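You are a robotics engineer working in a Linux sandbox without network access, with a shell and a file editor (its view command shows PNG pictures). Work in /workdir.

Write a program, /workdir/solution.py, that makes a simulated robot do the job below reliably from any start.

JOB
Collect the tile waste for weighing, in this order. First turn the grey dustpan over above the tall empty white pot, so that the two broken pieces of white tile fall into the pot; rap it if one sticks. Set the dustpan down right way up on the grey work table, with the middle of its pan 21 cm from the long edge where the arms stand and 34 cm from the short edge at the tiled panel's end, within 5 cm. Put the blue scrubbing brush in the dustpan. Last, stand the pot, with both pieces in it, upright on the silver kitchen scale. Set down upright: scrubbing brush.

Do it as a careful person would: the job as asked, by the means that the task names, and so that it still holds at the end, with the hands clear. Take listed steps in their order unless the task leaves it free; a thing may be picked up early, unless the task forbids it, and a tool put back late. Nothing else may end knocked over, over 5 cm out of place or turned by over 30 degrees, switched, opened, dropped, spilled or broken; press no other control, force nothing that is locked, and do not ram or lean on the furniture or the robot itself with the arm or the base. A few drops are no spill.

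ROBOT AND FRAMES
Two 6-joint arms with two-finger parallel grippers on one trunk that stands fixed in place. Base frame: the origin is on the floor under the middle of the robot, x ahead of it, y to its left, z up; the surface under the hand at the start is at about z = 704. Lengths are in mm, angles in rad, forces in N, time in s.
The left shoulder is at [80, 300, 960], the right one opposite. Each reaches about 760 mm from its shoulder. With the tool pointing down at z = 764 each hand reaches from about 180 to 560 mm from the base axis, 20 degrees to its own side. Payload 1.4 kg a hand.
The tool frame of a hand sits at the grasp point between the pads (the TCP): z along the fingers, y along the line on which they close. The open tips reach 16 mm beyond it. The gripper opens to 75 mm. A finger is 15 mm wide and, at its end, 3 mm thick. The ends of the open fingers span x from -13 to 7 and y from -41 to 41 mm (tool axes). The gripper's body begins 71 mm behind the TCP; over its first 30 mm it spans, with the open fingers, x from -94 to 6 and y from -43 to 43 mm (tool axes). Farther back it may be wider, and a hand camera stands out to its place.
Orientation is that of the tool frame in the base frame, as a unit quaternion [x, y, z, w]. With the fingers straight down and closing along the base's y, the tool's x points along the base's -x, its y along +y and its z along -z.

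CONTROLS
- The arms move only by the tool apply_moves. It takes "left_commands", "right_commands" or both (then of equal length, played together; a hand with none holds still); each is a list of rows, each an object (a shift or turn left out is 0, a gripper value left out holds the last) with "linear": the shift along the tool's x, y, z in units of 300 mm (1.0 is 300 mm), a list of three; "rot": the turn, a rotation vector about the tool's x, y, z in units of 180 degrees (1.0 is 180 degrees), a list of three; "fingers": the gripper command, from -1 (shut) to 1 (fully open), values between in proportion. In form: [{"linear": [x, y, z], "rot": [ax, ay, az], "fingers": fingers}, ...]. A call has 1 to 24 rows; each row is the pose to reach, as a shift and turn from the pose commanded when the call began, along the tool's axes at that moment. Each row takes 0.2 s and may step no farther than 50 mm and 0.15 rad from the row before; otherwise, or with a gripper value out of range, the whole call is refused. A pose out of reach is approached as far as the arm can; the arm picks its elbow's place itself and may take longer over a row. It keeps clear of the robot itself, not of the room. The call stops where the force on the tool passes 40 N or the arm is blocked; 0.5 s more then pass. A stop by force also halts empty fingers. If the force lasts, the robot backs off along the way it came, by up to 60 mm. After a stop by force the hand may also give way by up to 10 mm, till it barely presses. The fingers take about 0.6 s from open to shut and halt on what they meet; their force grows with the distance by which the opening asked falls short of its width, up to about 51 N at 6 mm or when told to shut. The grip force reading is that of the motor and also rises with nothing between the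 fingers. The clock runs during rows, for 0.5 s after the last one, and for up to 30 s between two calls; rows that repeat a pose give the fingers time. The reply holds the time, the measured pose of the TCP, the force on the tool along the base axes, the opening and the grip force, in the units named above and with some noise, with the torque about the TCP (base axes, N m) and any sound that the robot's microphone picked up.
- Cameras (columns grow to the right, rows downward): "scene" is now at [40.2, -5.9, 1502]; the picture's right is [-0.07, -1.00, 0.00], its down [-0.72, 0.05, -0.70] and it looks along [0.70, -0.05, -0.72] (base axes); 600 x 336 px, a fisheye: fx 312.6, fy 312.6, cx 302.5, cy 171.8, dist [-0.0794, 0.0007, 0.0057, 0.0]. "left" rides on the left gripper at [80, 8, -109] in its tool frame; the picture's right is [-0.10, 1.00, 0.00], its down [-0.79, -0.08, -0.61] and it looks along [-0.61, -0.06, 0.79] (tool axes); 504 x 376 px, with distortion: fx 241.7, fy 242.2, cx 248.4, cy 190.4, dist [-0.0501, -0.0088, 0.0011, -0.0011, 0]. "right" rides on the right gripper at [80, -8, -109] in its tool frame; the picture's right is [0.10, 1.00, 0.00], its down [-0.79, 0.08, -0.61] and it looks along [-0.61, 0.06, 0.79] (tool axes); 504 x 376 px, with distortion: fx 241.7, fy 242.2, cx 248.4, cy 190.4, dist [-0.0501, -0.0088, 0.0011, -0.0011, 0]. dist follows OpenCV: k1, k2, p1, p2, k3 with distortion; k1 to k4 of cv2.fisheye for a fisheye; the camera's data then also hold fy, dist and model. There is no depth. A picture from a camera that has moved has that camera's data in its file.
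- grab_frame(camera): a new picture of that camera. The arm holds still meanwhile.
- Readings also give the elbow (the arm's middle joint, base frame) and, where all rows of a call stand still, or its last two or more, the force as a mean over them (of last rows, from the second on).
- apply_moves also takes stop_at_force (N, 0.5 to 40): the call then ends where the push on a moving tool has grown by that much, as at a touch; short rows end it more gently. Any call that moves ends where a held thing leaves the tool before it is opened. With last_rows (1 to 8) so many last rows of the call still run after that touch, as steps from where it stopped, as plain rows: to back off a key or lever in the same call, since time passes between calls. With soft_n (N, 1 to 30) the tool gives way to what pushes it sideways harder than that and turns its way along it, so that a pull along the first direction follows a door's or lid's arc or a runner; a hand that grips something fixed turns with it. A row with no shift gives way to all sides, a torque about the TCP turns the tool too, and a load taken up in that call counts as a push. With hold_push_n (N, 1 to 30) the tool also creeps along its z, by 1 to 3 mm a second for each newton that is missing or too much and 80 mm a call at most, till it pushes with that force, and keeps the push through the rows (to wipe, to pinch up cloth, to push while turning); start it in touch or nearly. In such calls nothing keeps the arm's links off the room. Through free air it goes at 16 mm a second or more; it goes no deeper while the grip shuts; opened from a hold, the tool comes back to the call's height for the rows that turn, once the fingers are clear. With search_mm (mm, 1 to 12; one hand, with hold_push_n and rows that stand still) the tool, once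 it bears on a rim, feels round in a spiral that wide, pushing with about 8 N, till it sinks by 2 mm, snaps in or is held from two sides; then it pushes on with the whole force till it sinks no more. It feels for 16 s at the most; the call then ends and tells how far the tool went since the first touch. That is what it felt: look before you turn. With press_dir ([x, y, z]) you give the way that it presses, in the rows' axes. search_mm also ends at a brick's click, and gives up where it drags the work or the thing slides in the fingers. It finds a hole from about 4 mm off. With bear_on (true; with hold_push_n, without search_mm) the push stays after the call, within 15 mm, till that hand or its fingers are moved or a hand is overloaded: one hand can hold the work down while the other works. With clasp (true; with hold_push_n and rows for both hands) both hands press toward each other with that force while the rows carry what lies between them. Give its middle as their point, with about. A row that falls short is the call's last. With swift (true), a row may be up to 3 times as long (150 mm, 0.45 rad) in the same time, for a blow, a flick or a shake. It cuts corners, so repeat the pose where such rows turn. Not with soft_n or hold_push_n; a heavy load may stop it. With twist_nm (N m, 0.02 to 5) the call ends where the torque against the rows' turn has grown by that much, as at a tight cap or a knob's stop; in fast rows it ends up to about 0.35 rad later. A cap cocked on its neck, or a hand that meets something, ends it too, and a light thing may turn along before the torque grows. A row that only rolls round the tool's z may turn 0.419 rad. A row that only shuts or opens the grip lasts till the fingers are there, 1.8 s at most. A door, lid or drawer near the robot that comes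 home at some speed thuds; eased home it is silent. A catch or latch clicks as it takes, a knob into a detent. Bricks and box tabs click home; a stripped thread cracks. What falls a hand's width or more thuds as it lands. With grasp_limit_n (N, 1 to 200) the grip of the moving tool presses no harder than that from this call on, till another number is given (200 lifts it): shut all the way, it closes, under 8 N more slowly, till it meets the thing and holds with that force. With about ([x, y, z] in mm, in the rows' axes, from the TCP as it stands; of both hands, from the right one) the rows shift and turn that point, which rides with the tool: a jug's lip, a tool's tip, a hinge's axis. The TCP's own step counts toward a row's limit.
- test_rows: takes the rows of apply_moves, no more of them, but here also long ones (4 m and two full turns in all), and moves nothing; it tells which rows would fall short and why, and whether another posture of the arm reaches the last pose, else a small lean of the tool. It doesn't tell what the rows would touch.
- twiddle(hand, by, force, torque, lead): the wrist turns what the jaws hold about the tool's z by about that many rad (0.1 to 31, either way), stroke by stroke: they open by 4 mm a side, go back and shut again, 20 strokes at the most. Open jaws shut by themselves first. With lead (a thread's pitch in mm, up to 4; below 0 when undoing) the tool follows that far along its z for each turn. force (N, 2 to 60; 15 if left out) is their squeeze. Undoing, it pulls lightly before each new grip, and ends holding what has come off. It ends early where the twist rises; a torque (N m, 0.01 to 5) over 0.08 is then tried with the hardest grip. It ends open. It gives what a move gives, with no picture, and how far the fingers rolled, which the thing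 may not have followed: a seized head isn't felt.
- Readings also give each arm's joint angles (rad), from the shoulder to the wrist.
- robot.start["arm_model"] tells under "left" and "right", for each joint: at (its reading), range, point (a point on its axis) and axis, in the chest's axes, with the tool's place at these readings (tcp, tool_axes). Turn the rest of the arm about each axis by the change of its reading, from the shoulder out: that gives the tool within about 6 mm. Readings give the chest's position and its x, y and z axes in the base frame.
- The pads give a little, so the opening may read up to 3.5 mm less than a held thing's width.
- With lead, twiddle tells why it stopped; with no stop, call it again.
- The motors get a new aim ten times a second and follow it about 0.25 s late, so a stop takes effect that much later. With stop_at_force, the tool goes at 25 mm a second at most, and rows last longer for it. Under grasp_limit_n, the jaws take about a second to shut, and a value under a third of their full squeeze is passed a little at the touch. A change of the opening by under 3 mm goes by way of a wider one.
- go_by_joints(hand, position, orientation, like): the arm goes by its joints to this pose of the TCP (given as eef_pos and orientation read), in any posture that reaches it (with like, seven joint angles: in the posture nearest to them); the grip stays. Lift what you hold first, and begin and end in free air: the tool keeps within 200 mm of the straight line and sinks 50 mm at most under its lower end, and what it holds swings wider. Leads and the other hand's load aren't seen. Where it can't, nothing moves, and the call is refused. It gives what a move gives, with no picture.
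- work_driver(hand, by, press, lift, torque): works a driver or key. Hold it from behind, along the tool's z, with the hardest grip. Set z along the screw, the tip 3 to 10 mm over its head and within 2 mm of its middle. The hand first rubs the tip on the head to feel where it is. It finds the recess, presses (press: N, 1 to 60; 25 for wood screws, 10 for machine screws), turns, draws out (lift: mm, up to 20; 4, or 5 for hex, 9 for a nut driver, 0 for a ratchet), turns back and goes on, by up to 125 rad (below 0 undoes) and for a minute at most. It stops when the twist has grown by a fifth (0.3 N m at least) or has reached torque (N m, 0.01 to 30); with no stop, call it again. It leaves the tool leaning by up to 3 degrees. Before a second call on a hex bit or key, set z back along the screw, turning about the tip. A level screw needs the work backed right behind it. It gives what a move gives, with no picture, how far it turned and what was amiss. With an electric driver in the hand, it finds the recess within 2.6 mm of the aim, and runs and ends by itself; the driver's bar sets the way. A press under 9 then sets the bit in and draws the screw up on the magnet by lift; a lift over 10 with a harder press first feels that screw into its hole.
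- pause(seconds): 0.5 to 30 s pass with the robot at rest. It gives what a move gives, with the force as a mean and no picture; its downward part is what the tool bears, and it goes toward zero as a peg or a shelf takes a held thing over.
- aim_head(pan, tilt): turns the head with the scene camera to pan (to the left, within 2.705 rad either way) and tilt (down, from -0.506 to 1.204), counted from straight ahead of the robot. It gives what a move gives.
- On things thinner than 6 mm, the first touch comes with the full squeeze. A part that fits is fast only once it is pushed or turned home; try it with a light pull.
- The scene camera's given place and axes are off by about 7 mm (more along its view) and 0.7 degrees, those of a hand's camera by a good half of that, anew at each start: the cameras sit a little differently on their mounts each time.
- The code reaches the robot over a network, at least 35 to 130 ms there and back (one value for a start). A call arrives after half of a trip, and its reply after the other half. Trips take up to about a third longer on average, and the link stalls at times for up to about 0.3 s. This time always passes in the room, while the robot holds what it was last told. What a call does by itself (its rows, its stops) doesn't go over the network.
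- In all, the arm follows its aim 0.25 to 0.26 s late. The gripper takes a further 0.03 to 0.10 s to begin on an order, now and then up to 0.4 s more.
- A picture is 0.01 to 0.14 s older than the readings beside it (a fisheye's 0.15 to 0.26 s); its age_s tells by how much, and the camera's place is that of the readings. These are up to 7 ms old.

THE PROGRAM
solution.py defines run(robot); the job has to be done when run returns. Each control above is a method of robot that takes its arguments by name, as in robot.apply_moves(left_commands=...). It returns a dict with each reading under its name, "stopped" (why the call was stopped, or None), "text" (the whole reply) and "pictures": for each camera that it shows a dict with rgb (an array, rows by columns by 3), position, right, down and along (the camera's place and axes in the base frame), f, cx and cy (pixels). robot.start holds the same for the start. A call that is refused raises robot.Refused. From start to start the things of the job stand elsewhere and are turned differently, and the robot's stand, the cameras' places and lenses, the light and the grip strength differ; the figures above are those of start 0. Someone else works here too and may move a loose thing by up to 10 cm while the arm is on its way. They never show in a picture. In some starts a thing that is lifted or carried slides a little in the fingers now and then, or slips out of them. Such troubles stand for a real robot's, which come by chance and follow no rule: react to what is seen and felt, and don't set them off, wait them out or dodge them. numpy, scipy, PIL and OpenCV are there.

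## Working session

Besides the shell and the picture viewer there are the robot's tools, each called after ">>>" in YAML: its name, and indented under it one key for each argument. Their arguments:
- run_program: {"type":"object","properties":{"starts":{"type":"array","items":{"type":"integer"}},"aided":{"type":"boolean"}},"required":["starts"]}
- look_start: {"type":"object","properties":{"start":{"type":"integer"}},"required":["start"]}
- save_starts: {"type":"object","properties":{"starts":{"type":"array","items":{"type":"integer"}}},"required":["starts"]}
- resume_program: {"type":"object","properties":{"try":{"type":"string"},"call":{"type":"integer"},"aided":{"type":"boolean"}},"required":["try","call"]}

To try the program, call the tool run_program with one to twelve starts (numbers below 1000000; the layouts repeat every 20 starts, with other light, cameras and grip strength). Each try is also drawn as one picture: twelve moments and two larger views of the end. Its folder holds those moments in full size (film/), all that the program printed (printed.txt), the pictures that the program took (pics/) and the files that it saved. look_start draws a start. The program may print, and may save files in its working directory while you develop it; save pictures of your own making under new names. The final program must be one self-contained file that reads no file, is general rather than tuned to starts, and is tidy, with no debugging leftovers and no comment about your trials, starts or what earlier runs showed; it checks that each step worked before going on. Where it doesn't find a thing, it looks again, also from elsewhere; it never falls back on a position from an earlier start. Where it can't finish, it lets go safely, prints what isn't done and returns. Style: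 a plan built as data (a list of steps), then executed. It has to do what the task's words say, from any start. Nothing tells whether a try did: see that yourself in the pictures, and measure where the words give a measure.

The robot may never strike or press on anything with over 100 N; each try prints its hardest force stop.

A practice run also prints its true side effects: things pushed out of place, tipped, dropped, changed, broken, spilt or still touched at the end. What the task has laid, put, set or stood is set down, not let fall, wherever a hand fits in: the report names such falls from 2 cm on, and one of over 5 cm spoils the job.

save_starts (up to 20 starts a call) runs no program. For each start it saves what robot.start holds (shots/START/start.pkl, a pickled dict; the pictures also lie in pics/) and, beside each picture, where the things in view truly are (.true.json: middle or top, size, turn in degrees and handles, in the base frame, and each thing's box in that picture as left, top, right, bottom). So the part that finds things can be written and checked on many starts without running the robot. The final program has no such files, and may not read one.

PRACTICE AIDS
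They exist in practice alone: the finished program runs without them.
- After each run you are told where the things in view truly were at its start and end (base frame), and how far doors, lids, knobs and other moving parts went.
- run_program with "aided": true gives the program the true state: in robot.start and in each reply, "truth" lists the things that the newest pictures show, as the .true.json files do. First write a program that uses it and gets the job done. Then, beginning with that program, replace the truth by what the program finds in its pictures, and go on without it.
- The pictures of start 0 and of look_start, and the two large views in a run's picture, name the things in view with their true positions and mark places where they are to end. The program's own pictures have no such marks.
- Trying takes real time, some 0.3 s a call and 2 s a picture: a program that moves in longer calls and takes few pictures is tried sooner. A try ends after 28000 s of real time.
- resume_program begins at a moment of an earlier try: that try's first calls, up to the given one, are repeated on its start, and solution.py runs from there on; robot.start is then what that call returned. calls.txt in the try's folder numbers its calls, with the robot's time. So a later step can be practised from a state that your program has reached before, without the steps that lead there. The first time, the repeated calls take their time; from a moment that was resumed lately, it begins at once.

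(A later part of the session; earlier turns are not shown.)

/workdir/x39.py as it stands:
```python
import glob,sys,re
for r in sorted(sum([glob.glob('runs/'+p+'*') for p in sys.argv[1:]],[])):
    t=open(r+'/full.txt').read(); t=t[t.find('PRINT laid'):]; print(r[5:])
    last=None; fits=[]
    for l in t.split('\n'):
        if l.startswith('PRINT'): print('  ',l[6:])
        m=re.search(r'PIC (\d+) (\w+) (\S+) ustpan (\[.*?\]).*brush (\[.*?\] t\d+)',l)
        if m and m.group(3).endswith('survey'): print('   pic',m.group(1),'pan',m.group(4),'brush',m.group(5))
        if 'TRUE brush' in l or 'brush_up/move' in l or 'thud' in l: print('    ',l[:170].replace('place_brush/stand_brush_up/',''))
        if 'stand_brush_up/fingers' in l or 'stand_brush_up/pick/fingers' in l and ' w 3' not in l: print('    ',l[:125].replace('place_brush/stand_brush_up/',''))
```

```bash
cd /workdir && ls && cat mk.sh && wc -l p?_*.py final.py && python3 x39.py 047 2>&1 | tail -60
```

```text
all_truth.txt
ba1.py
cam.py
chk.py
data.py
dev.py
e.py
e2.py
e3.py
e4.py
e5.py
e6.py
e7.py
e8.py
ed.py
exp1.py
exp2.py
exp3.py
exp4.py
exp5.py
exp6.py
exp7.py
final.py
fly.py
harness.py
ik2.py
kin.py
lib0.py
mk.sh
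mont.py
old
p1_geometry.py
p2_models.py
p3_vision.py
p4_arms.py
p5_job.py
pics
pourstat.py
runs
s10.py
s2.py
s3.py
s4.py
s5.py
s6.py
s7.py
s8.py
s9.py
shots
solution.py
start0
t1.py
t2.py
t3.py
t4.py
t5.py
tiltstat.py
toy.py
toy2.py
toy3.py
toy4.py
toy5.py
tru.py
x1.py
x10.py
x11.py
x12.py
x13.py
x14.py
x15.py
x16.py
x17.py
x18.py
x19.py
x2.py
x20.py
x21.py
x22.py
x23.py
x24.py
x25.py
x26.py
x27.py
x28.py
x29.py
x3.py
x30.py
x31.py
x32.py
x33.py
x34.py
x35.py
x36.py
x37.py
x38.py
x39.py
x4.py
x5.py
x6.py
x7.py
x8.py
x9.py
#!/bin/bash
cd /workdir
cat p1_geometry.py p2_models.py p3_vision.py p4_arms.py p5_job.py > final.py
if [ "$1" = final ]; then cp final.py solution.py; else cat final.py harness.py > solution.py; fi
python3 -c "import solution" && wc -l final.py
   119 p1_geometry.py
    86 p2_models.py
   198 p3_vision.py
   164 p4_arms.py
   543 p5_job.py
  1110 final.py
  2220 total
047_start226
   laid
   pic 10 pan [520 192 736] brush [570 392 746] t0
   Stands.
047_start235
   laid
           TRUE brush [488 375 730] 106 158.0 [484 342 720]
   pic 10 pan [476 193 736] brush [488 375 730] t106
      123.3 l stand_brush_up/pick/fingers 2 [478.4 339.3 726.6] [-25 -10.8 12.6] w 17.4 F [0 0 6] lag [-17 -9 -16 -1 3 -1] ease 1.
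           TRUE brush [475 436 763] 56 -142.0 [499 420 781]
           TRUE brush [483 428 754] 27 -142.0 [500 422 783]
           TRUE brush [487 429 763] 25 -142.0 [503 424 793]
           TRUE brush [491 432 771] 25 -142.0 [507 426 801]
           TRUE brush [494 434 770] 25 -142.0 [509 428 800]
      135.0 l stand_brush_up/fingers 2 [503.4 430.1 796.3] [52.8 -6.3 -72.1] w 44.2 F [-1 0 0] lag [0 -2 4 -0 -1 -1] ease 0.40 0.3
           TRUE brush [496 432 753] 10 -146.0 [506 432 786]
      137.1 l stand_brush_up/move 7 [425.9 482.7 811 ] [52 -5.4 -72.6] w 44.1 F [1 -2 -4] lag [1 2 7 1 -2 -0] ease 0.28 0.26 
           TRUE brush [469 446 746] 0 -133.0 [476 453 779]
   pic 18 pan [475 178 736] brush [469 446 746] t0
   Stands.
047_start246
   laid
           TRUE brush [445 428 730] 106 74.0 [412 428 720]
   pic 10 pan [514 194 736] brush [445 428 730] t106
      121.4 l stand_brush_up/pick/fingers 2 [411.2 431 736 ] [82.5 -36.4 -17.2] w 17.0 F [-2 1 2] lag [1 -2 -0 -0 -0 -0] ease 0.66
           TRUE brush [534 390 785] 94 -26.0 [540 423 783]
           TRUE brush [560 418 755] 22 -26.0 [557 433 786]
           TRUE brush [562 420 753] 20 -25.0 [559 434 784]
      132.5 l stand_brush_up/fingers 2 [546.7 420.8 796.1] [-53.8 -10 77.2] w 44.0 F [-1 0 1] lag [-2 -4 -5 1 1 -0] ease 0.25 0.23
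           TRUE brush [560 411 746] 0 -24.0 [551 415 779]
      134.5 l stand_brush_up/move 7 [465.8 366.4 804.1] [-54 -7.8 76.1] w 44.0 F [2 1 -4] lag [-0 -2 7 -0 -1 -0] ease 0.09 0.07 
           TRUE brush [560 411 746] 0 -24.0 [551 415 779]
   pic 17 pan [514 194 736] brush [560 411 746] t0
   Stands.
```

```bash
cd /workdir && cat p1_geometry.py p2_models.py
```

```text
import copy
import re
from collections import Counter
from contextlib import suppress
from dataclasses import dataclass
from itertools import product
from typing import Callable

import cv2
import numpy as np
from scipy.spatial import ConvexHull
from scipy.spatial.transform import Rotation

# ---------------------------------------------------------------- frames (mm, degrees)

TABLE_Z = 704.0
SIDE = {"left": 1, "right": -1}
inv, norm = np.linalg.inv, np.linalg.norm


def frame(position=(0, 0, 0), rotation=np.eye(3)):
    pose = np.eye(4)
    pose[:3, :3], pose[:3, 3] = rotation, position
    return pose


def shift(x=0.0, y=0.0, z=0.0):
    return frame((x, y, z))


def turn(yaw=0.0, pitch=0.0, roll=0.0):
    return frame(rotation=Rotation.from_euler("ZYX", [yaw, pitch, roll], degrees=True).as_matrix())


def on_table(x, y, yaw=0.0):
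    return shift(x, y, TABLE_Z) @ turn(yaw)


def place(pose, points):
    return np.asarray(points, float) @ pose[:3, :3].T + pose[:3, 3]


def twisted(pose, twist):
    """The pose shifted and turned (rad) about its own origin, along the base axes."""
    return frame(pose[:3, 3] + twist[:3], Rotation.from_rotvec(twist[3:]).as_matrix() @ pose[:3, :3])


def twist_between(start, end):
    return np.r_[end[:3, 3] - start[:3, 3], Rotation.from_matrix(end[:3, :3] @ start[:3, :3].T).as_rotvec()]


def yaw_of(pose):
    return np.degrees(np.arctan2(pose[1, 0], pose[0, 0]))


def tilt_of(pose):
    return np.degrees(np.arccos(np.clip(pose[2, 2], -1, 1)))


def apart(a, b):
    """Distance and angle between two poses."""
    angle = Rotation.from_matrix(a[:3, :3].T @ b[:3, :3]).magnitude()
    return norm(a[:3, 3] - b[:3, 3]), np.degrees(angle)


def route(poses, mm, degrees):
    """The way through the poses, in steps of at most so many mm and degrees."""
    path = poses[:1]
    for start, end in zip(poses, poses[1:]):
        count = max(1, int(np.ceil(np.max(np.divide(apart(start, end), (mm, degrees))))))
        step = twist_between(start, end) / count
        path += [twisted(start, step * (k + 1)) for k in range(count)]
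    return path


def unit(vectors):
    return vectors / (norm(vectors, axis=-1, keepdims=True) + 1e-9)


def box(xs, ys, zs):
    return np.array([(x, y, z) for x in xs for y in ys for z in zs], float)


def ring(radius, z, count=36):
    a = np.linspace(0, 2 * np.pi, count + 1)
    return np.c_[radius * np.cos(a), radius * np.sin(a), np.full(count + 1, z)]


def shell(points):
    """The triangles of the convex hull."""
    return points[ConvexHull(points).simplices]


def fan(polygon):
    return np.array([(polygon[0], a, b) for a, b in zip(polygon[1:], polygon[2:])], float)


def along(polyline, step):
    """Evenly spaced points on a polyline, and its direction at each."""
    polyline = np.asarray(polyline, float)
    legs = np.diff(polyline, axis=0)
    ends = np.cumsum(norm(legs, axis=1))
    count = max(1, round(ends[-1] / step))
    at = (np.arange(count) + 0.5) * ends[-1] / count
    leg = np.searchsorted(ends, at)
    tangents = unit(legs[leg])
    return polyline[leg + 1] - tangents * (ends[leg] - at)[:, None], tangents


def hidden(eye, points, triangles, slack=4.0):
    """Which points lie behind one of the triangles, seen from the eye."""
    if not len(triangles):
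        return np.zeros(len(points), bool)
    a, b, c = np.moveaxis(triangles - eye, 1, 0)
    rays = points - eye
    weights = np.stack([rays @ np.cross(b, c).T, rays @ np.cross(c, a).T, rays @ np.cross(a, b).T])
    weights /= np.einsum("ij,ij->i", a, np.cross(b, c)) + 1e-9
    beyond = weights.sum(0) > 1 + slack / norm(rays, axis=1)[:, None]
    return ((weights >= 0).all(0) & beyond).any(1)


# ---------------------------------------------------------------- shapes of the things

class Shape:
    """A thing in its own frame: its creases, the convex parts that give its outline, its walls.

    A crease is a polyline with a sign: +1 if it is brighter to its left, -1 if darker, 0 if unknown.
    """

    def __init__(self, creases=(), parts=(), walls=(), blue=False, screen=()):
        self.creases, self.parts, self.blue, self.screen = creases, parts, blue, screen
        self.walls = np.concatenate(walls) if len(walls) else np.zeros((0, 3, 3))

    def edges(self, eye, step):
        """Points on the edges seen from the eye, their directions and their signs."""
        found = []
        for line, sign in self.creases:
            points, tangents = along(line, step)
            found.append(np.c_[points, tangents, np.full(len(points), sign)][~hidden(eye, points, self.walls)])
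        if self.parts:
            ahead = unit(self.parts[0].mean(0) - eye)
            across = unit(np.cross(ahead, np.eye(3)[np.abs(ahead).argmin()]))
            axes = np.c_[across, np.cross(across, ahead)]

            def flat(points):
                return (points - eye) @ axes / np.maximum((points - eye) @ ahead, 5)[:, None]

            hulls = [ConvexHull(flat(part)) for part in self.parts]
            for part, hull in zip(self.parts, hulls):
                points, tangents = along(part[np.r_[hull.vertices, hull.vertices[0]]], step)
                free = ~hidden(eye, points, self.screen)
                for other in hulls:
                    if other is not hull:
                        free &= (flat(points) @ other.equations[:, :2].T + other.equations[:, 2]).max(1) > 0
                found.append(np.c_[points, tangents, np.full(len(points), int(self.blue))][free])
        found = np.concatenate(found)
        return found[:, :3], found[:, 3:6], found[:, 6]


def dustpan_shape():
    """Origin under the middle of the pan, x toward the lip."""
    back, lip, half, high = -80, 133, 122, 46
    sides = [[(back, y, 0), (back, y, high), (-25, y, high - 1), (lip, y, 1)] for y in (half, -half)]
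    rear = box([back], [half, -half], [0, high])[[0, 1, 3, 2]]
    floor = box([back, lip], [half, -half], [1])[[0, 1, 3, 2]]
    handle = np.r_[box([back], [-10, 10], [37, 50]), box([-205], [-10, 10], [46, 60])]
    lines = [side + side[:1] for side in sides] + [rear[[1, 2]], rear[[0, 3]], floor[[2, 3]]]
    lines += [[(95, half - 3, 5), (95, 3 - half, 5)]]
    return Shape([(line, 0) for line in lines], [handle], [fan(w) for w in sides + [rear, floor]] + [shell(handle)])


def pot_shape():
    """Origin under its middle; the rim shows as a bright ring."""
    top, bottom = ring(POT_RADIUS, POT_HEIGHT), ring(54, 2)
    walls = [fan([top[i], top[i + 1], bottom[i + 1], bottom[i]]) for i in range(36)]
    return Shape([(top, 1), (ring(POT_RADIUS - 3.5, POT_HEIGHT), -1)], [np.r_[top, bottom]], walls)


def brush_shape():
    """Its blue parts; origin under its middle, x toward the pointed end."""
    plan = [(-81.5, 14), (-78, 21), (-70, 24), (20, 30), (40, 31), (60, 22), (75, 7.5), (81.5, 1)]
    back = np.array([(x, y * s, z) for x, y in plan for s in (1, -1) for z in (26, 34.5)], float)

    def section(x, z, lean):
        a = np.linspace(0, 2 * np.pi, 12, endpoint=False)
        return place(shift(x, 0, z) @ turn(0, lean), np.c_[0 * a, 11.8 * np.cos(a), 8.6 * np.sin(a)])

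    loop = [section(*s) for s in [(-68, 34, 90), (-65.5, 60, 90), (-61, 70, 135), (-51, 74.5, 0),
                                  (31, 74.5, 0), (41, 70, 45), (45.5, 60, 90), (48, 34, 90)]]
    parts = [back] + [np.concatenate(loop[i:j]) for i, j in ((0, 3), (2, 6), (5, 8))]
    bristles, bulk = back * (0.92, 0.95, 3) - (0, 0, 78), back * (1.1, 1.25, 4) - (0, 0, 104)
    return Shape(parts=parts, walls=[shell(part) for part in parts + [bulk]], blue=True, screen=shell(bristles))


def scale_shape():
    """Origin under its middle, x away from the display."""
    corner = ring(14, SCALE_HEIGHT, 12)
    quarters = [corner[3 * i:3 * i + 4] + (96 * x, 71 * y, 0) for i, (x, y) in enumerate([(1, 1), (-1, 1), (-1, -1), (1, -1)])]
    body = box([-114, 114], [-89, 89], [0, SCALE_HEIGHT])
    return Shape([(np.concatenate(quarters + [quarters[0][:1]]), 1)], walls=[shell(body)])


POT_RADIUS, POT_HEIGHT, SCALE_HEIGHT = 67.0, 130.0, 18.0
SHAPES = {"dustpan": dustpan_shape(), "pot": pot_shape(), "brush": brush_shape(), "scale": scale_shape(),
          "table": Shape([([(330, 0, 0), (0, 0, 0), (0, -900, 0)], 1)])}
```

```bash
cd /workdir && cat p3_vision.py
```

```text
# ---------------------------------------------------------------- seeing

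CELL = 2.0


class View:
    """One picture with its camera, and the triangles of whatever is known to stand in its way."""

    def __init__(self, picture, blockers=()):
        axes = Rotation.from_matrix(np.c_[picture["right"], picture["down"], picture["along"]])
        self.eye, self.axes = np.array(picture["position"], float), axes.as_matrix()
        self.focal = np.array([picture["f"], picture.get("fy", picture["f"])])
        self.centre = np.array([picture["cx"], picture["cy"]])
        self.dist, self.fisheye = np.array(picture["dist"], float), picture["model"] == "fisheye"
        self.blockers = np.reshape(blockers, (-1, 3, 3))
        self.rgb = np.asarray(picture["rgb"], np.float32)
        red, green, blue = np.moveaxis(100 * np.log(cv2.GaussianBlur(self.rgb, (0, 0), 0.7) + 12), 2, 0)
        self.tones = np.dstack([(red + green + blue) / 3, red - green, blue - green])
        self.blueness = np.clip(np.minimum(blue - green, blue - red - 10), 0, 60)[..., None]

    def project(self, points):
        x, y, z = np.moveaxis((points - self.eye) @ self.axes, -1, 0)
        k = self.dist
        if self.fisheye:
            r = np.hypot(x, y) + 1e-9
            angle = np.arctan2(r, z)
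            gain = angle * np.polyval(np.r_[k[::-1], 1], angle ** 2) / r
            u, v = x * gain, y * gain
        else:
            x, y = x / np.maximum(z, 1e-3), y / np.maximum(z, 1e-3)
            r2 = np.minimum(x * x + y * y, 3.0)
            gain = np.polyval([k[4], k[1], k[0], 1], r2)
            u = x * gain + 2 * k[2] * x * y + k[3] * (r2 + 2 * x * x)
            v = y * gain + 2 * k[3] * x * y + k[2] * (r2 + 2 * y * y)
        return np.stack([u, v], -1) * self.focal + self.centre

    def shows(self, points):
        pixels = self.project(points)
        inside = ((pixels > 2) & (pixels < np.array(self.rgb.shape[1::-1]) - 3)).all(-1)
        return inside & ~hidden(self.eye, points, self.blockers, 0)

    def share(self, shape, pose):
        """How much of the shape's edges would be in sight there; 0 if too little to go by."""
        seen = self.shows(place(pose, shape.edges(place(inv(pose), self.eye), 12)[0]))
        return seen.mean() * (seen.sum() >= 16)

    def behind(self, shape, pose):
        """The same picture, with one more thing in the way."""
        view = copy.copy(self)
        view.blockers = np.concatenate([self.blockers, place(pose, shape.walls)])
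        return view

    def sample(self, image, pixels):
        pixels = pixels.astype(np.float32)
        out = cv2.remap(image, pixels[..., 0], pixels[..., 1], cv2.INTER_LINEAR, borderMode=cv2.BORDER_REPLICATE)
        return out.reshape(pixels.shape[:2] + (-1,))

    def slopes(self, shape):
        image = self.blueness if shape.blue else self.tones
        return [cv2.Sobel(image, cv2.CV_32F, *order, scale=1 / 8) for order in ((1, 0), (0, 1))]


def edge_strength(slope_u, slope_v, normal, sign):
    """How much like an edge with this normal and sign the picture is, in percent a pixel."""
    across = slope_u * normal[..., :1] + slope_v * normal[..., 1:]
    lengthwise = slope_u * normal[..., 1:] - slope_v * normal[..., :1]
    strength = np.where(sign == 0, norm(across, axis=-1), sign * across[..., 0])
    return np.maximum(strength - 0.7 * norm(lengthwise, axis=-1), 0)


def merit(strength, shape):
    return strength ** 2 / (strength ** 2 + (4.0 if shape.blue else 1.5) ** 2)


def left_of(directions):
    """Normals to the left of directions in a picture, whose rows run downward."""
    return unit(directions[..., ::-1] * (1, -1))


def candidates(view, shape, xs, ys, yaws, count=4):
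    """The likeliest poses of a thing that stands on the table, by trying all places and turns."""
    cell, pad, bins = 4, 60 if shape is not SHAPES["table"] else 240, 24
    rows, cols = (np.arange(lo - pad * cell, hi + pad * cell, cell) for lo, hi in (xs, ys))
    size = len(rows) - 2 * pad, len(cols) - 2 * pad
    grid = np.stack(np.meshgrid(rows, cols, [TABLE_Z], indexing="ij"), -1)[:, :, 0]
    slopes, levels, maps = view.slopes(shape), {}, {}

    def response(level, heading, sign):
        if level not in levels:
            pixels = view.project(grid + (0, 0, level))
            levels[level] = [view.sample(s, pixels) for s in slopes] + list(np.gradient(pixels, axis=(0, 1)))
        if (level, heading, sign) not in maps:
            slope_u, slope_v, by_x, by_y = levels[level]
            angle = 2 * np.pi * heading / bins
            normal = left_of(by_x * np.cos(angle) + by_y * np.sin(angle))
            score = merit(edge_strength(slope_u, slope_v, normal, sign), shape).astype(np.float32)
            maps[level, heading, sign] = cv2.blur(cv2.dilate(score, np.ones((3, 3))), (3, 3))
        return maps[level, heading, sign]

    best, best_yaw = np.zeros(size), np.zeros(size)
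    for yaw in yaws:
        pose = on_table(np.mean(xs), np.mean(ys), yaw)
        points, tangents, signs = shape.edges(place(inv(pose), view.eye), 14)
        level = np.abs(tangents[:, 2]) < 0.5
        points, tangents = place(turn(yaw), points[level]), place(turn(yaw), tangents[level])
        total = np.zeros(size, np.float32)
        for (x, y, z), tangent, sign in zip(points, tangents, signs[level]):
            heading = round(np.arctan2(tangent[1], tangent[0]) / (2 * np.pi) * bins) % (bins if sign else bins // 2)
            i, j = pad + round(x / cell), pad + round(y / cell)
            total += response(15 * round(z / 15), heading, sign)[i:i + size[0], j:j + size[1]]
        total /= len(points)
        best_yaw[total > best] = yaw
        best = np.maximum(best, total)
    peaks = np.argwhere(best == cv2.dilate(best, np.ones((7, 7))))
    peaks = peaks[np.argsort(-best[tuple(peaks.T)])[:count]]
    return [on_table(rows[i + pad], cols[j + pad], best_yaw[i, j]) for i, j in peaks]


def doubt(pose, mm=(0, 0, 0), degrees=(0, 0, 0), pivot=None):
    """The covariance of a pose that may be off by so much, turning about the pivot."""
    lever = np.zeros(3) if pivot is None else pose[:3, 3] - pivot
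    moves = np.diag(np.r_[np.broadcast_to(mm, 3), np.radians(np.broadcast_to(degrees, 3))])
    moves[3:, :3] = np.cross(moves[3:, 3:], lever)
    return moves.T @ moves


def fit(view, shape, guess, covariance):
    """The pose near the guess at which the shape's edges lie best on the picture's, and how well (0 to 1)."""
    rng = np.random.default_rng(0)
    root = np.linalg.cholesky(covariance + doubt(guess, 0.1, 0.02))
    slopes, state, quality = view.slopes(shape), np.zeros(6), 0.0
    for spread in (1.0, 0.35, 0.12):
        pose = twisted(guess, root @ state)
        step = np.clip(norm(view.eye - pose[:3, 3]) / 60, 4, 7)
        local, tangents, signs = shape.edges(place(inv(pose), view.eye), step)
        seen = view.shows(place(pose, local))
        if seen.sum() < 20:
            return pose, 0.0
        local, tangents, signs = local[seen], tangents[seen], signs[seen]
        pixels = view.project(place(pose, local))
        normals = left_of(view.project(place(pose, local + tangents)) - pixels)
        nudged = [view.project(place(twisted(guess, root @ (state + 0.01 * e)), local)) for e in np.eye(6)]
        jacobian = np.array([((p - pixels) * normals).sum(1) / 0.01 for p in nudged])

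        reach = np.clip(3 * spread * norm(jacobian, axis=0).max(), 5, 70)
        offsets = np.arange(-reach, reach, 0.5)
        strip = pixels[:, None] + offsets[:, None] * normals[:, None]
        runs = [np.mean([view.sample(s, strip + k * left_of(normals)[:, None]) for k in (-1.5, 0, 1.5)], 0) for s in slopes]
        strength = edge_strength(*runs, normals[:, None], signs[:, None]).astype(np.float32)
        ridges = merit(strength, shape) * (strength >= cv2.dilate(strength, np.ones((1, 5))))
        tops = np.argsort(-ridges, axis=1)[:, :10]
        heights, gaps = np.take_along_axis(ridges, tops, 1)[..., None], (offsets - offsets[tops][..., None]) ** 2

        crowd = spread * rng.standard_normal((1500, 6)) * 1.2
        for _ in range(9):
            blur = np.maximum(0.3 * (crowd @ jacobian).std(0), 1.0)[:, None, None]
            profiles = (heights * np.exp(-gaps / (2 * blur ** 2))).max(1)
            index = np.clip(np.rint((crowd @ jacobian + reach) * 2), 0, len(offsets) - 1).astype(int)
            match = profiles[np.arange(len(local)), index].mean(1)
            order = np.argsort(-(match - 0.006 * ((state + crowd) ** 2).sum(1)))[:75]
            elite, quality = crowd[order], match[order[0]]
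            a, b, c = elite[rng.integers(len(elite), size=(3, 900))]
            crowd = np.r_[elite, a + 0.6 * (b - c)]
        state = state + elite[:10].mean(0)
    return twisted(guess, root @ state), quality


def floor_tones(view, floor, xs, ys):
    """Points a tile's thickness over a flat floor, in its frame, and how light and how warm each looks (NaN if hidden)."""
    grid = np.stack(np.meshgrid(np.arange(*xs, CELL), np.arange(*ys, CELL), [9], indexing="ij"), -1)[:, :, 0]
    points = place(floor, grid)
    clear = cv2.erode(np.array([view.shows(row) for row in points], np.uint8), np.ones((5, 5))) > 0
    if not clear.any():
        raise Mishap("the view is blocked")
    light, red, blue = np.where(clear, np.moveaxis(view.sample(view.tones, view.project(points)), 2, 0), np.nan)
    return grid, light - np.nanpercentile(light, 70), red - blue - np.nanmedian(red - blue)


def patches(grid, marked, least):
    """The marked patches of at least so many square mm."""
    count, labels = cv2.connectedComponents(cv2.morphologyEx(np.uint8(marked), cv2.MORPH_OPEN, np.ones((7, 7))))
    return [patch for patch in (grid[labels == k] for k in range(1, count)) if len(patch) * CELL ** 2 > least]


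def pieces_in(view, pan):
    """The middles of the pieces in the pan, in its frame, the foremost first; they are white on top, brown beneath."""
    grid, light, warmth = floor_tones(view.behind(SHAPES["dustpan"], pan), pan, (-72, 128), (-116, 117))
    found = patches(grid, (light > 13) | (warmth > 25), 700)
    return [patch.mean(0) for patch in sorted(found, key=lambda patch: -patch[:, 0].max())]


def new_pieces_on(table, before, after):
    """The white or brown patches that have turned up on the table between two views."""
    (grid, old, _), (_, light, warmth) = (floor_tones(view, table, (10, 480), (-900, -10)) for view in (before, after))
    white, brown = light - np.fmax(old, 0) > 12, (light - np.fmin(old, 0) < -20) & (warmth > 12)
    return patches(grid, white | brown, 1500)
```

```bash
cd /workdir && cat p4_arms.py
```

```text
# ---------------------------------------------------------------- the arms

DOWN = turn(0, 180)
SAG = 15
JOINT_LOW = np.array([-2.58, -1.536, 0.24, -1.536, -1.536, -2.059])
JOINT_HIGH = np.array([2.58, 2.059, 3.054, 1.536, 1.536, 2.059])


class Mishap(Exception):
    """Something went wrong that a new look and a new try may mend."""


def from_shoulder(hand, position):
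    return position[:3] - (60, 300 * SIDE[hand], 960)


def bearing(hand, pose):
    x, y, _ = from_shoulder(hand, pose[:3, 3])
    return np.degrees(np.arctan2(y, x))


def ease(hand, pose):
    """How far the joints stay from their limits (rad), or the arm from its full length (dm); below 0 if out of reach."""
    upper, fore, wrist = 264.0, 252.2, 74.0
    x, y, z = from_shoulder(hand, place(pose, (-43.5, 0, -166.6)))
    swing = np.arctan2(y, x)
    tool_x, _, tool_z = (turn(-np.degrees(swing)) @ pose)[:3, :3].T
    dip = np.arctan2(tool_z[0], tool_z[2]) % (2 * np.pi)
    out, up = np.hypot(x, y) - 20 - wrist * np.sin(dip), z - wrist * np.cos(dip)
    stretch = (out ** 2 + up ** 2 - upper ** 2 - fore ** 2) / (2 * upper * fore)
    slack = (upper + fore - np.hypot(out, up)) / 100
    if abs(stretch) > 1:
        return min(slack, 0)
    bend = np.arccos(stretch)
    lift = np.arctan2(out, up) - np.arctan2(fore * np.sin(bend), upper + fore * stretch)
    unrolled = np.array([np.cos(dip), 0, -np.sin(dip)])
    roll = np.arctan2(np.cross(unrolled, tool_x) @ tool_z, unrolled @ tool_x)
    joints = np.array([swing, lift, bend + 0.24, dip - lift - bend - 0.24, np.arcsin(tool_z[1]), roll])
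    return min(slack, *(joints - JOINT_LOW), *(JOINT_HIGH - joints))


def reachable(hand, pose):
    """The pose, with the tool leaning outward as far as the arm's length demands."""
    axis = turn(bearing(hand, pose))[:3, 1]
    options = []
    for lean in range(0, 31, 2):
        leaning = twisted(pose, np.r_[0, 0, 0, -np.radians(lean) * axis])
        options.append((min(0.25, ease(hand, shift(z=SAG) @ leaning)) - 0.025 * lean, leaning))
    return max(options, key=lambda option: option[0])[1]


class Arm:
    """One arm. Its joints are soft, so every move is counted from where the tool is read to be.

    While it holds a load, `grasp` is the tool's pose in the load's frame, and `bias` the twist
    from where the scene camera has the tool to where the readings have it.
    """

    def __init__(self, robot, hand, readings):
        self.robot, self.hand, self.readings = robot, hand, readings
        self.load, self.grasp, self.bias = None, np.eye(4), np.zeros(6)

    @property
    def tool(self):
        rotation = Rotation.from_quat(self.readings[self.hand + "_orientation"]).as_matrix()
        return frame(self.readings[self.hand + "_eef_pos"], rotation)

    @property
    def opening(self):
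        return self.readings[self.hand + "_gripper_width"]

    @property
    def load_pose(self):
        return twisted(self.tool, -self.bias) @ inv(self.grasp)

    def walls(self):
        """Triangles around the arm and its hand, a little oversize."""
        inner = self.opening / 2 - 4
        fingers = [np.r_[box([-15, 10], [s * inner, s * (inner + 11)], [20]),
                         box([-94, 12], [s * inner, s * (inner + 33)], [-71])] for s in (1, -1)]
        hand = [place(self.tool, part) for part in fingers + [box([-96, 12], [-52, 52], [-68, -200])]]
        shoulder, elbow = np.array([80, 300 * SIDE[self.hand], 960]), np.array(self.readings[self.hand + "_elbow"])
        wrist, block = place(self.tool, (-43.5, 0, -200)), box(*[(-48, 48)] * 3)
        limbs = [np.r_[a + block, b + block] for a, b in ((shoulder, elbow), (elbow, wrist))]
        return np.concatenate([shell(part) for part in hand + limbs])

    def send(self, rows, **options):
        """Play the rows; returns how many of them are done with."""
        try:
            reply = self.robot.apply_moves(**{self.hand + "_commands": rows}, **options)
        except self.robot.Refused as refusal:
            raise Mishap(f"a move was refused ({refusal})")
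        self.readings.update(reply)
        if self.load and self.opening < THINGS[self.load].widths[0]:
            name, self.load = self.load, None
            raise Mishap(f"the {name} left the fingers")
        if reply["stopped"]:
            if "left the tool" not in reply["stopped"]:
                raise Mishap(f"the {self.hand} arm was stopped: {reply['stopped']}")
            return 1
        short = re.search(r"as far as the arm can: rows? (\d+)", reply["text"])
        return int(short.group(1)) if short else len(rows)

    def move(self, *poses, mm=30.0, degrees=6.0, retries=3, **options):
        """Go through the poses, by at most so many mm and degrees a row."""
        path = route([self.tool, *poses], mm, degrees)
        while len(path) > 1:
            twists = [twist_between(np.eye(4), inv(path[0]) @ pose) for pose in path[1:25]]
            done = self.send([{"linear": list(t[:3] / 300), "rot": list(t[3:] / np.pi)} for t in twists], **options)
            path = path[done:]
            if done < len(twists):
                ahead = [pose for pose in path[1:] if ease(self.hand, pose) > 0.1]
                if ahead and not retries:
                    raise Mishap(f"the {self.hand} arm cannot follow its way")
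                return ahead and self.move(*ahead, mm=mm, degrees=degrees, retries=retries - 1, **options)

    def settle(self, pose, mm=2.5, degrees=1.2, tries=3):
        """Take out what the tool still trails the pose."""
        for _ in range(tries):
            if np.all(np.less(apart(self.tool, pose), (mm, degrees))):
                return
            self.move(pose, mm=15, degrees=3.5)

    def fingers(self, opening):
        self.send([{"fingers": opening / 37.5 - 1}] * 2)

    def rap(self):
        """A few sharp strokes, to jolt loose what sticks to the load."""
        stroke = self.tool[:3, :3].T @ (-0.08, 0, 0.04)
        self.send([{"linear": list(stroke * k)} for k in (1, 0, 0) * 3], swift=True)

    def tool_for(self, load_pose):
        return twisted(load_pose @ self.grasp, self.bias)

    def carry(self, *load_poses, **pace):
        self.move(*map(self.tool_for, load_poses), **pace)

    def set_down(self, load_pose):
        """Lower the load until the tool sinks no more, let go and draw the fingers out."""
        self.carry(shift(z=-5) @ load_pose, mm=10, degrees=3)
        for _ in range(6):
            before = self.tool
            self.move(shift(z=-9) @ before, mm=9)
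            if before[2, 3] - self.tool[2, 3] < 3:
                break
        thing, self.load = THINGS[self.load], None
        self.fingers(thing.opening)
        self.move(shift(z=thing.clearance) @ self.tool, mm=20)

    def gateway(self):
        return shift(340, 430 * SIDE[self.hand], 950) @ turn(25 * SIDE[self.hand], -30) @ DOWN

    def look_out(self):
        """Hold the hand's camera high over its half of the table."""
        self.move(self.gateway(), shift(320, 210 * SIDE[self.hand], 1040) @ turn(0, -12) @ DOWN, mm=45, degrees=8)

    def park(self):
        """Rise and swing aside, out of the scene camera's view of the table."""
        aside = shift(230, 580 * SIDE[self.hand], 980) @ turn(60 * SIDE[self.hand], -30) @ DOWN
        if apart(self.tool, aside)[0] > 60:
            rise = shift(z=np.clip(900 - self.tool[2, 3], 0, None)) @ self.tool
            self.move(reachable(self.hand, rise), self.gateway(), aside, mm=45, degrees=8)
```

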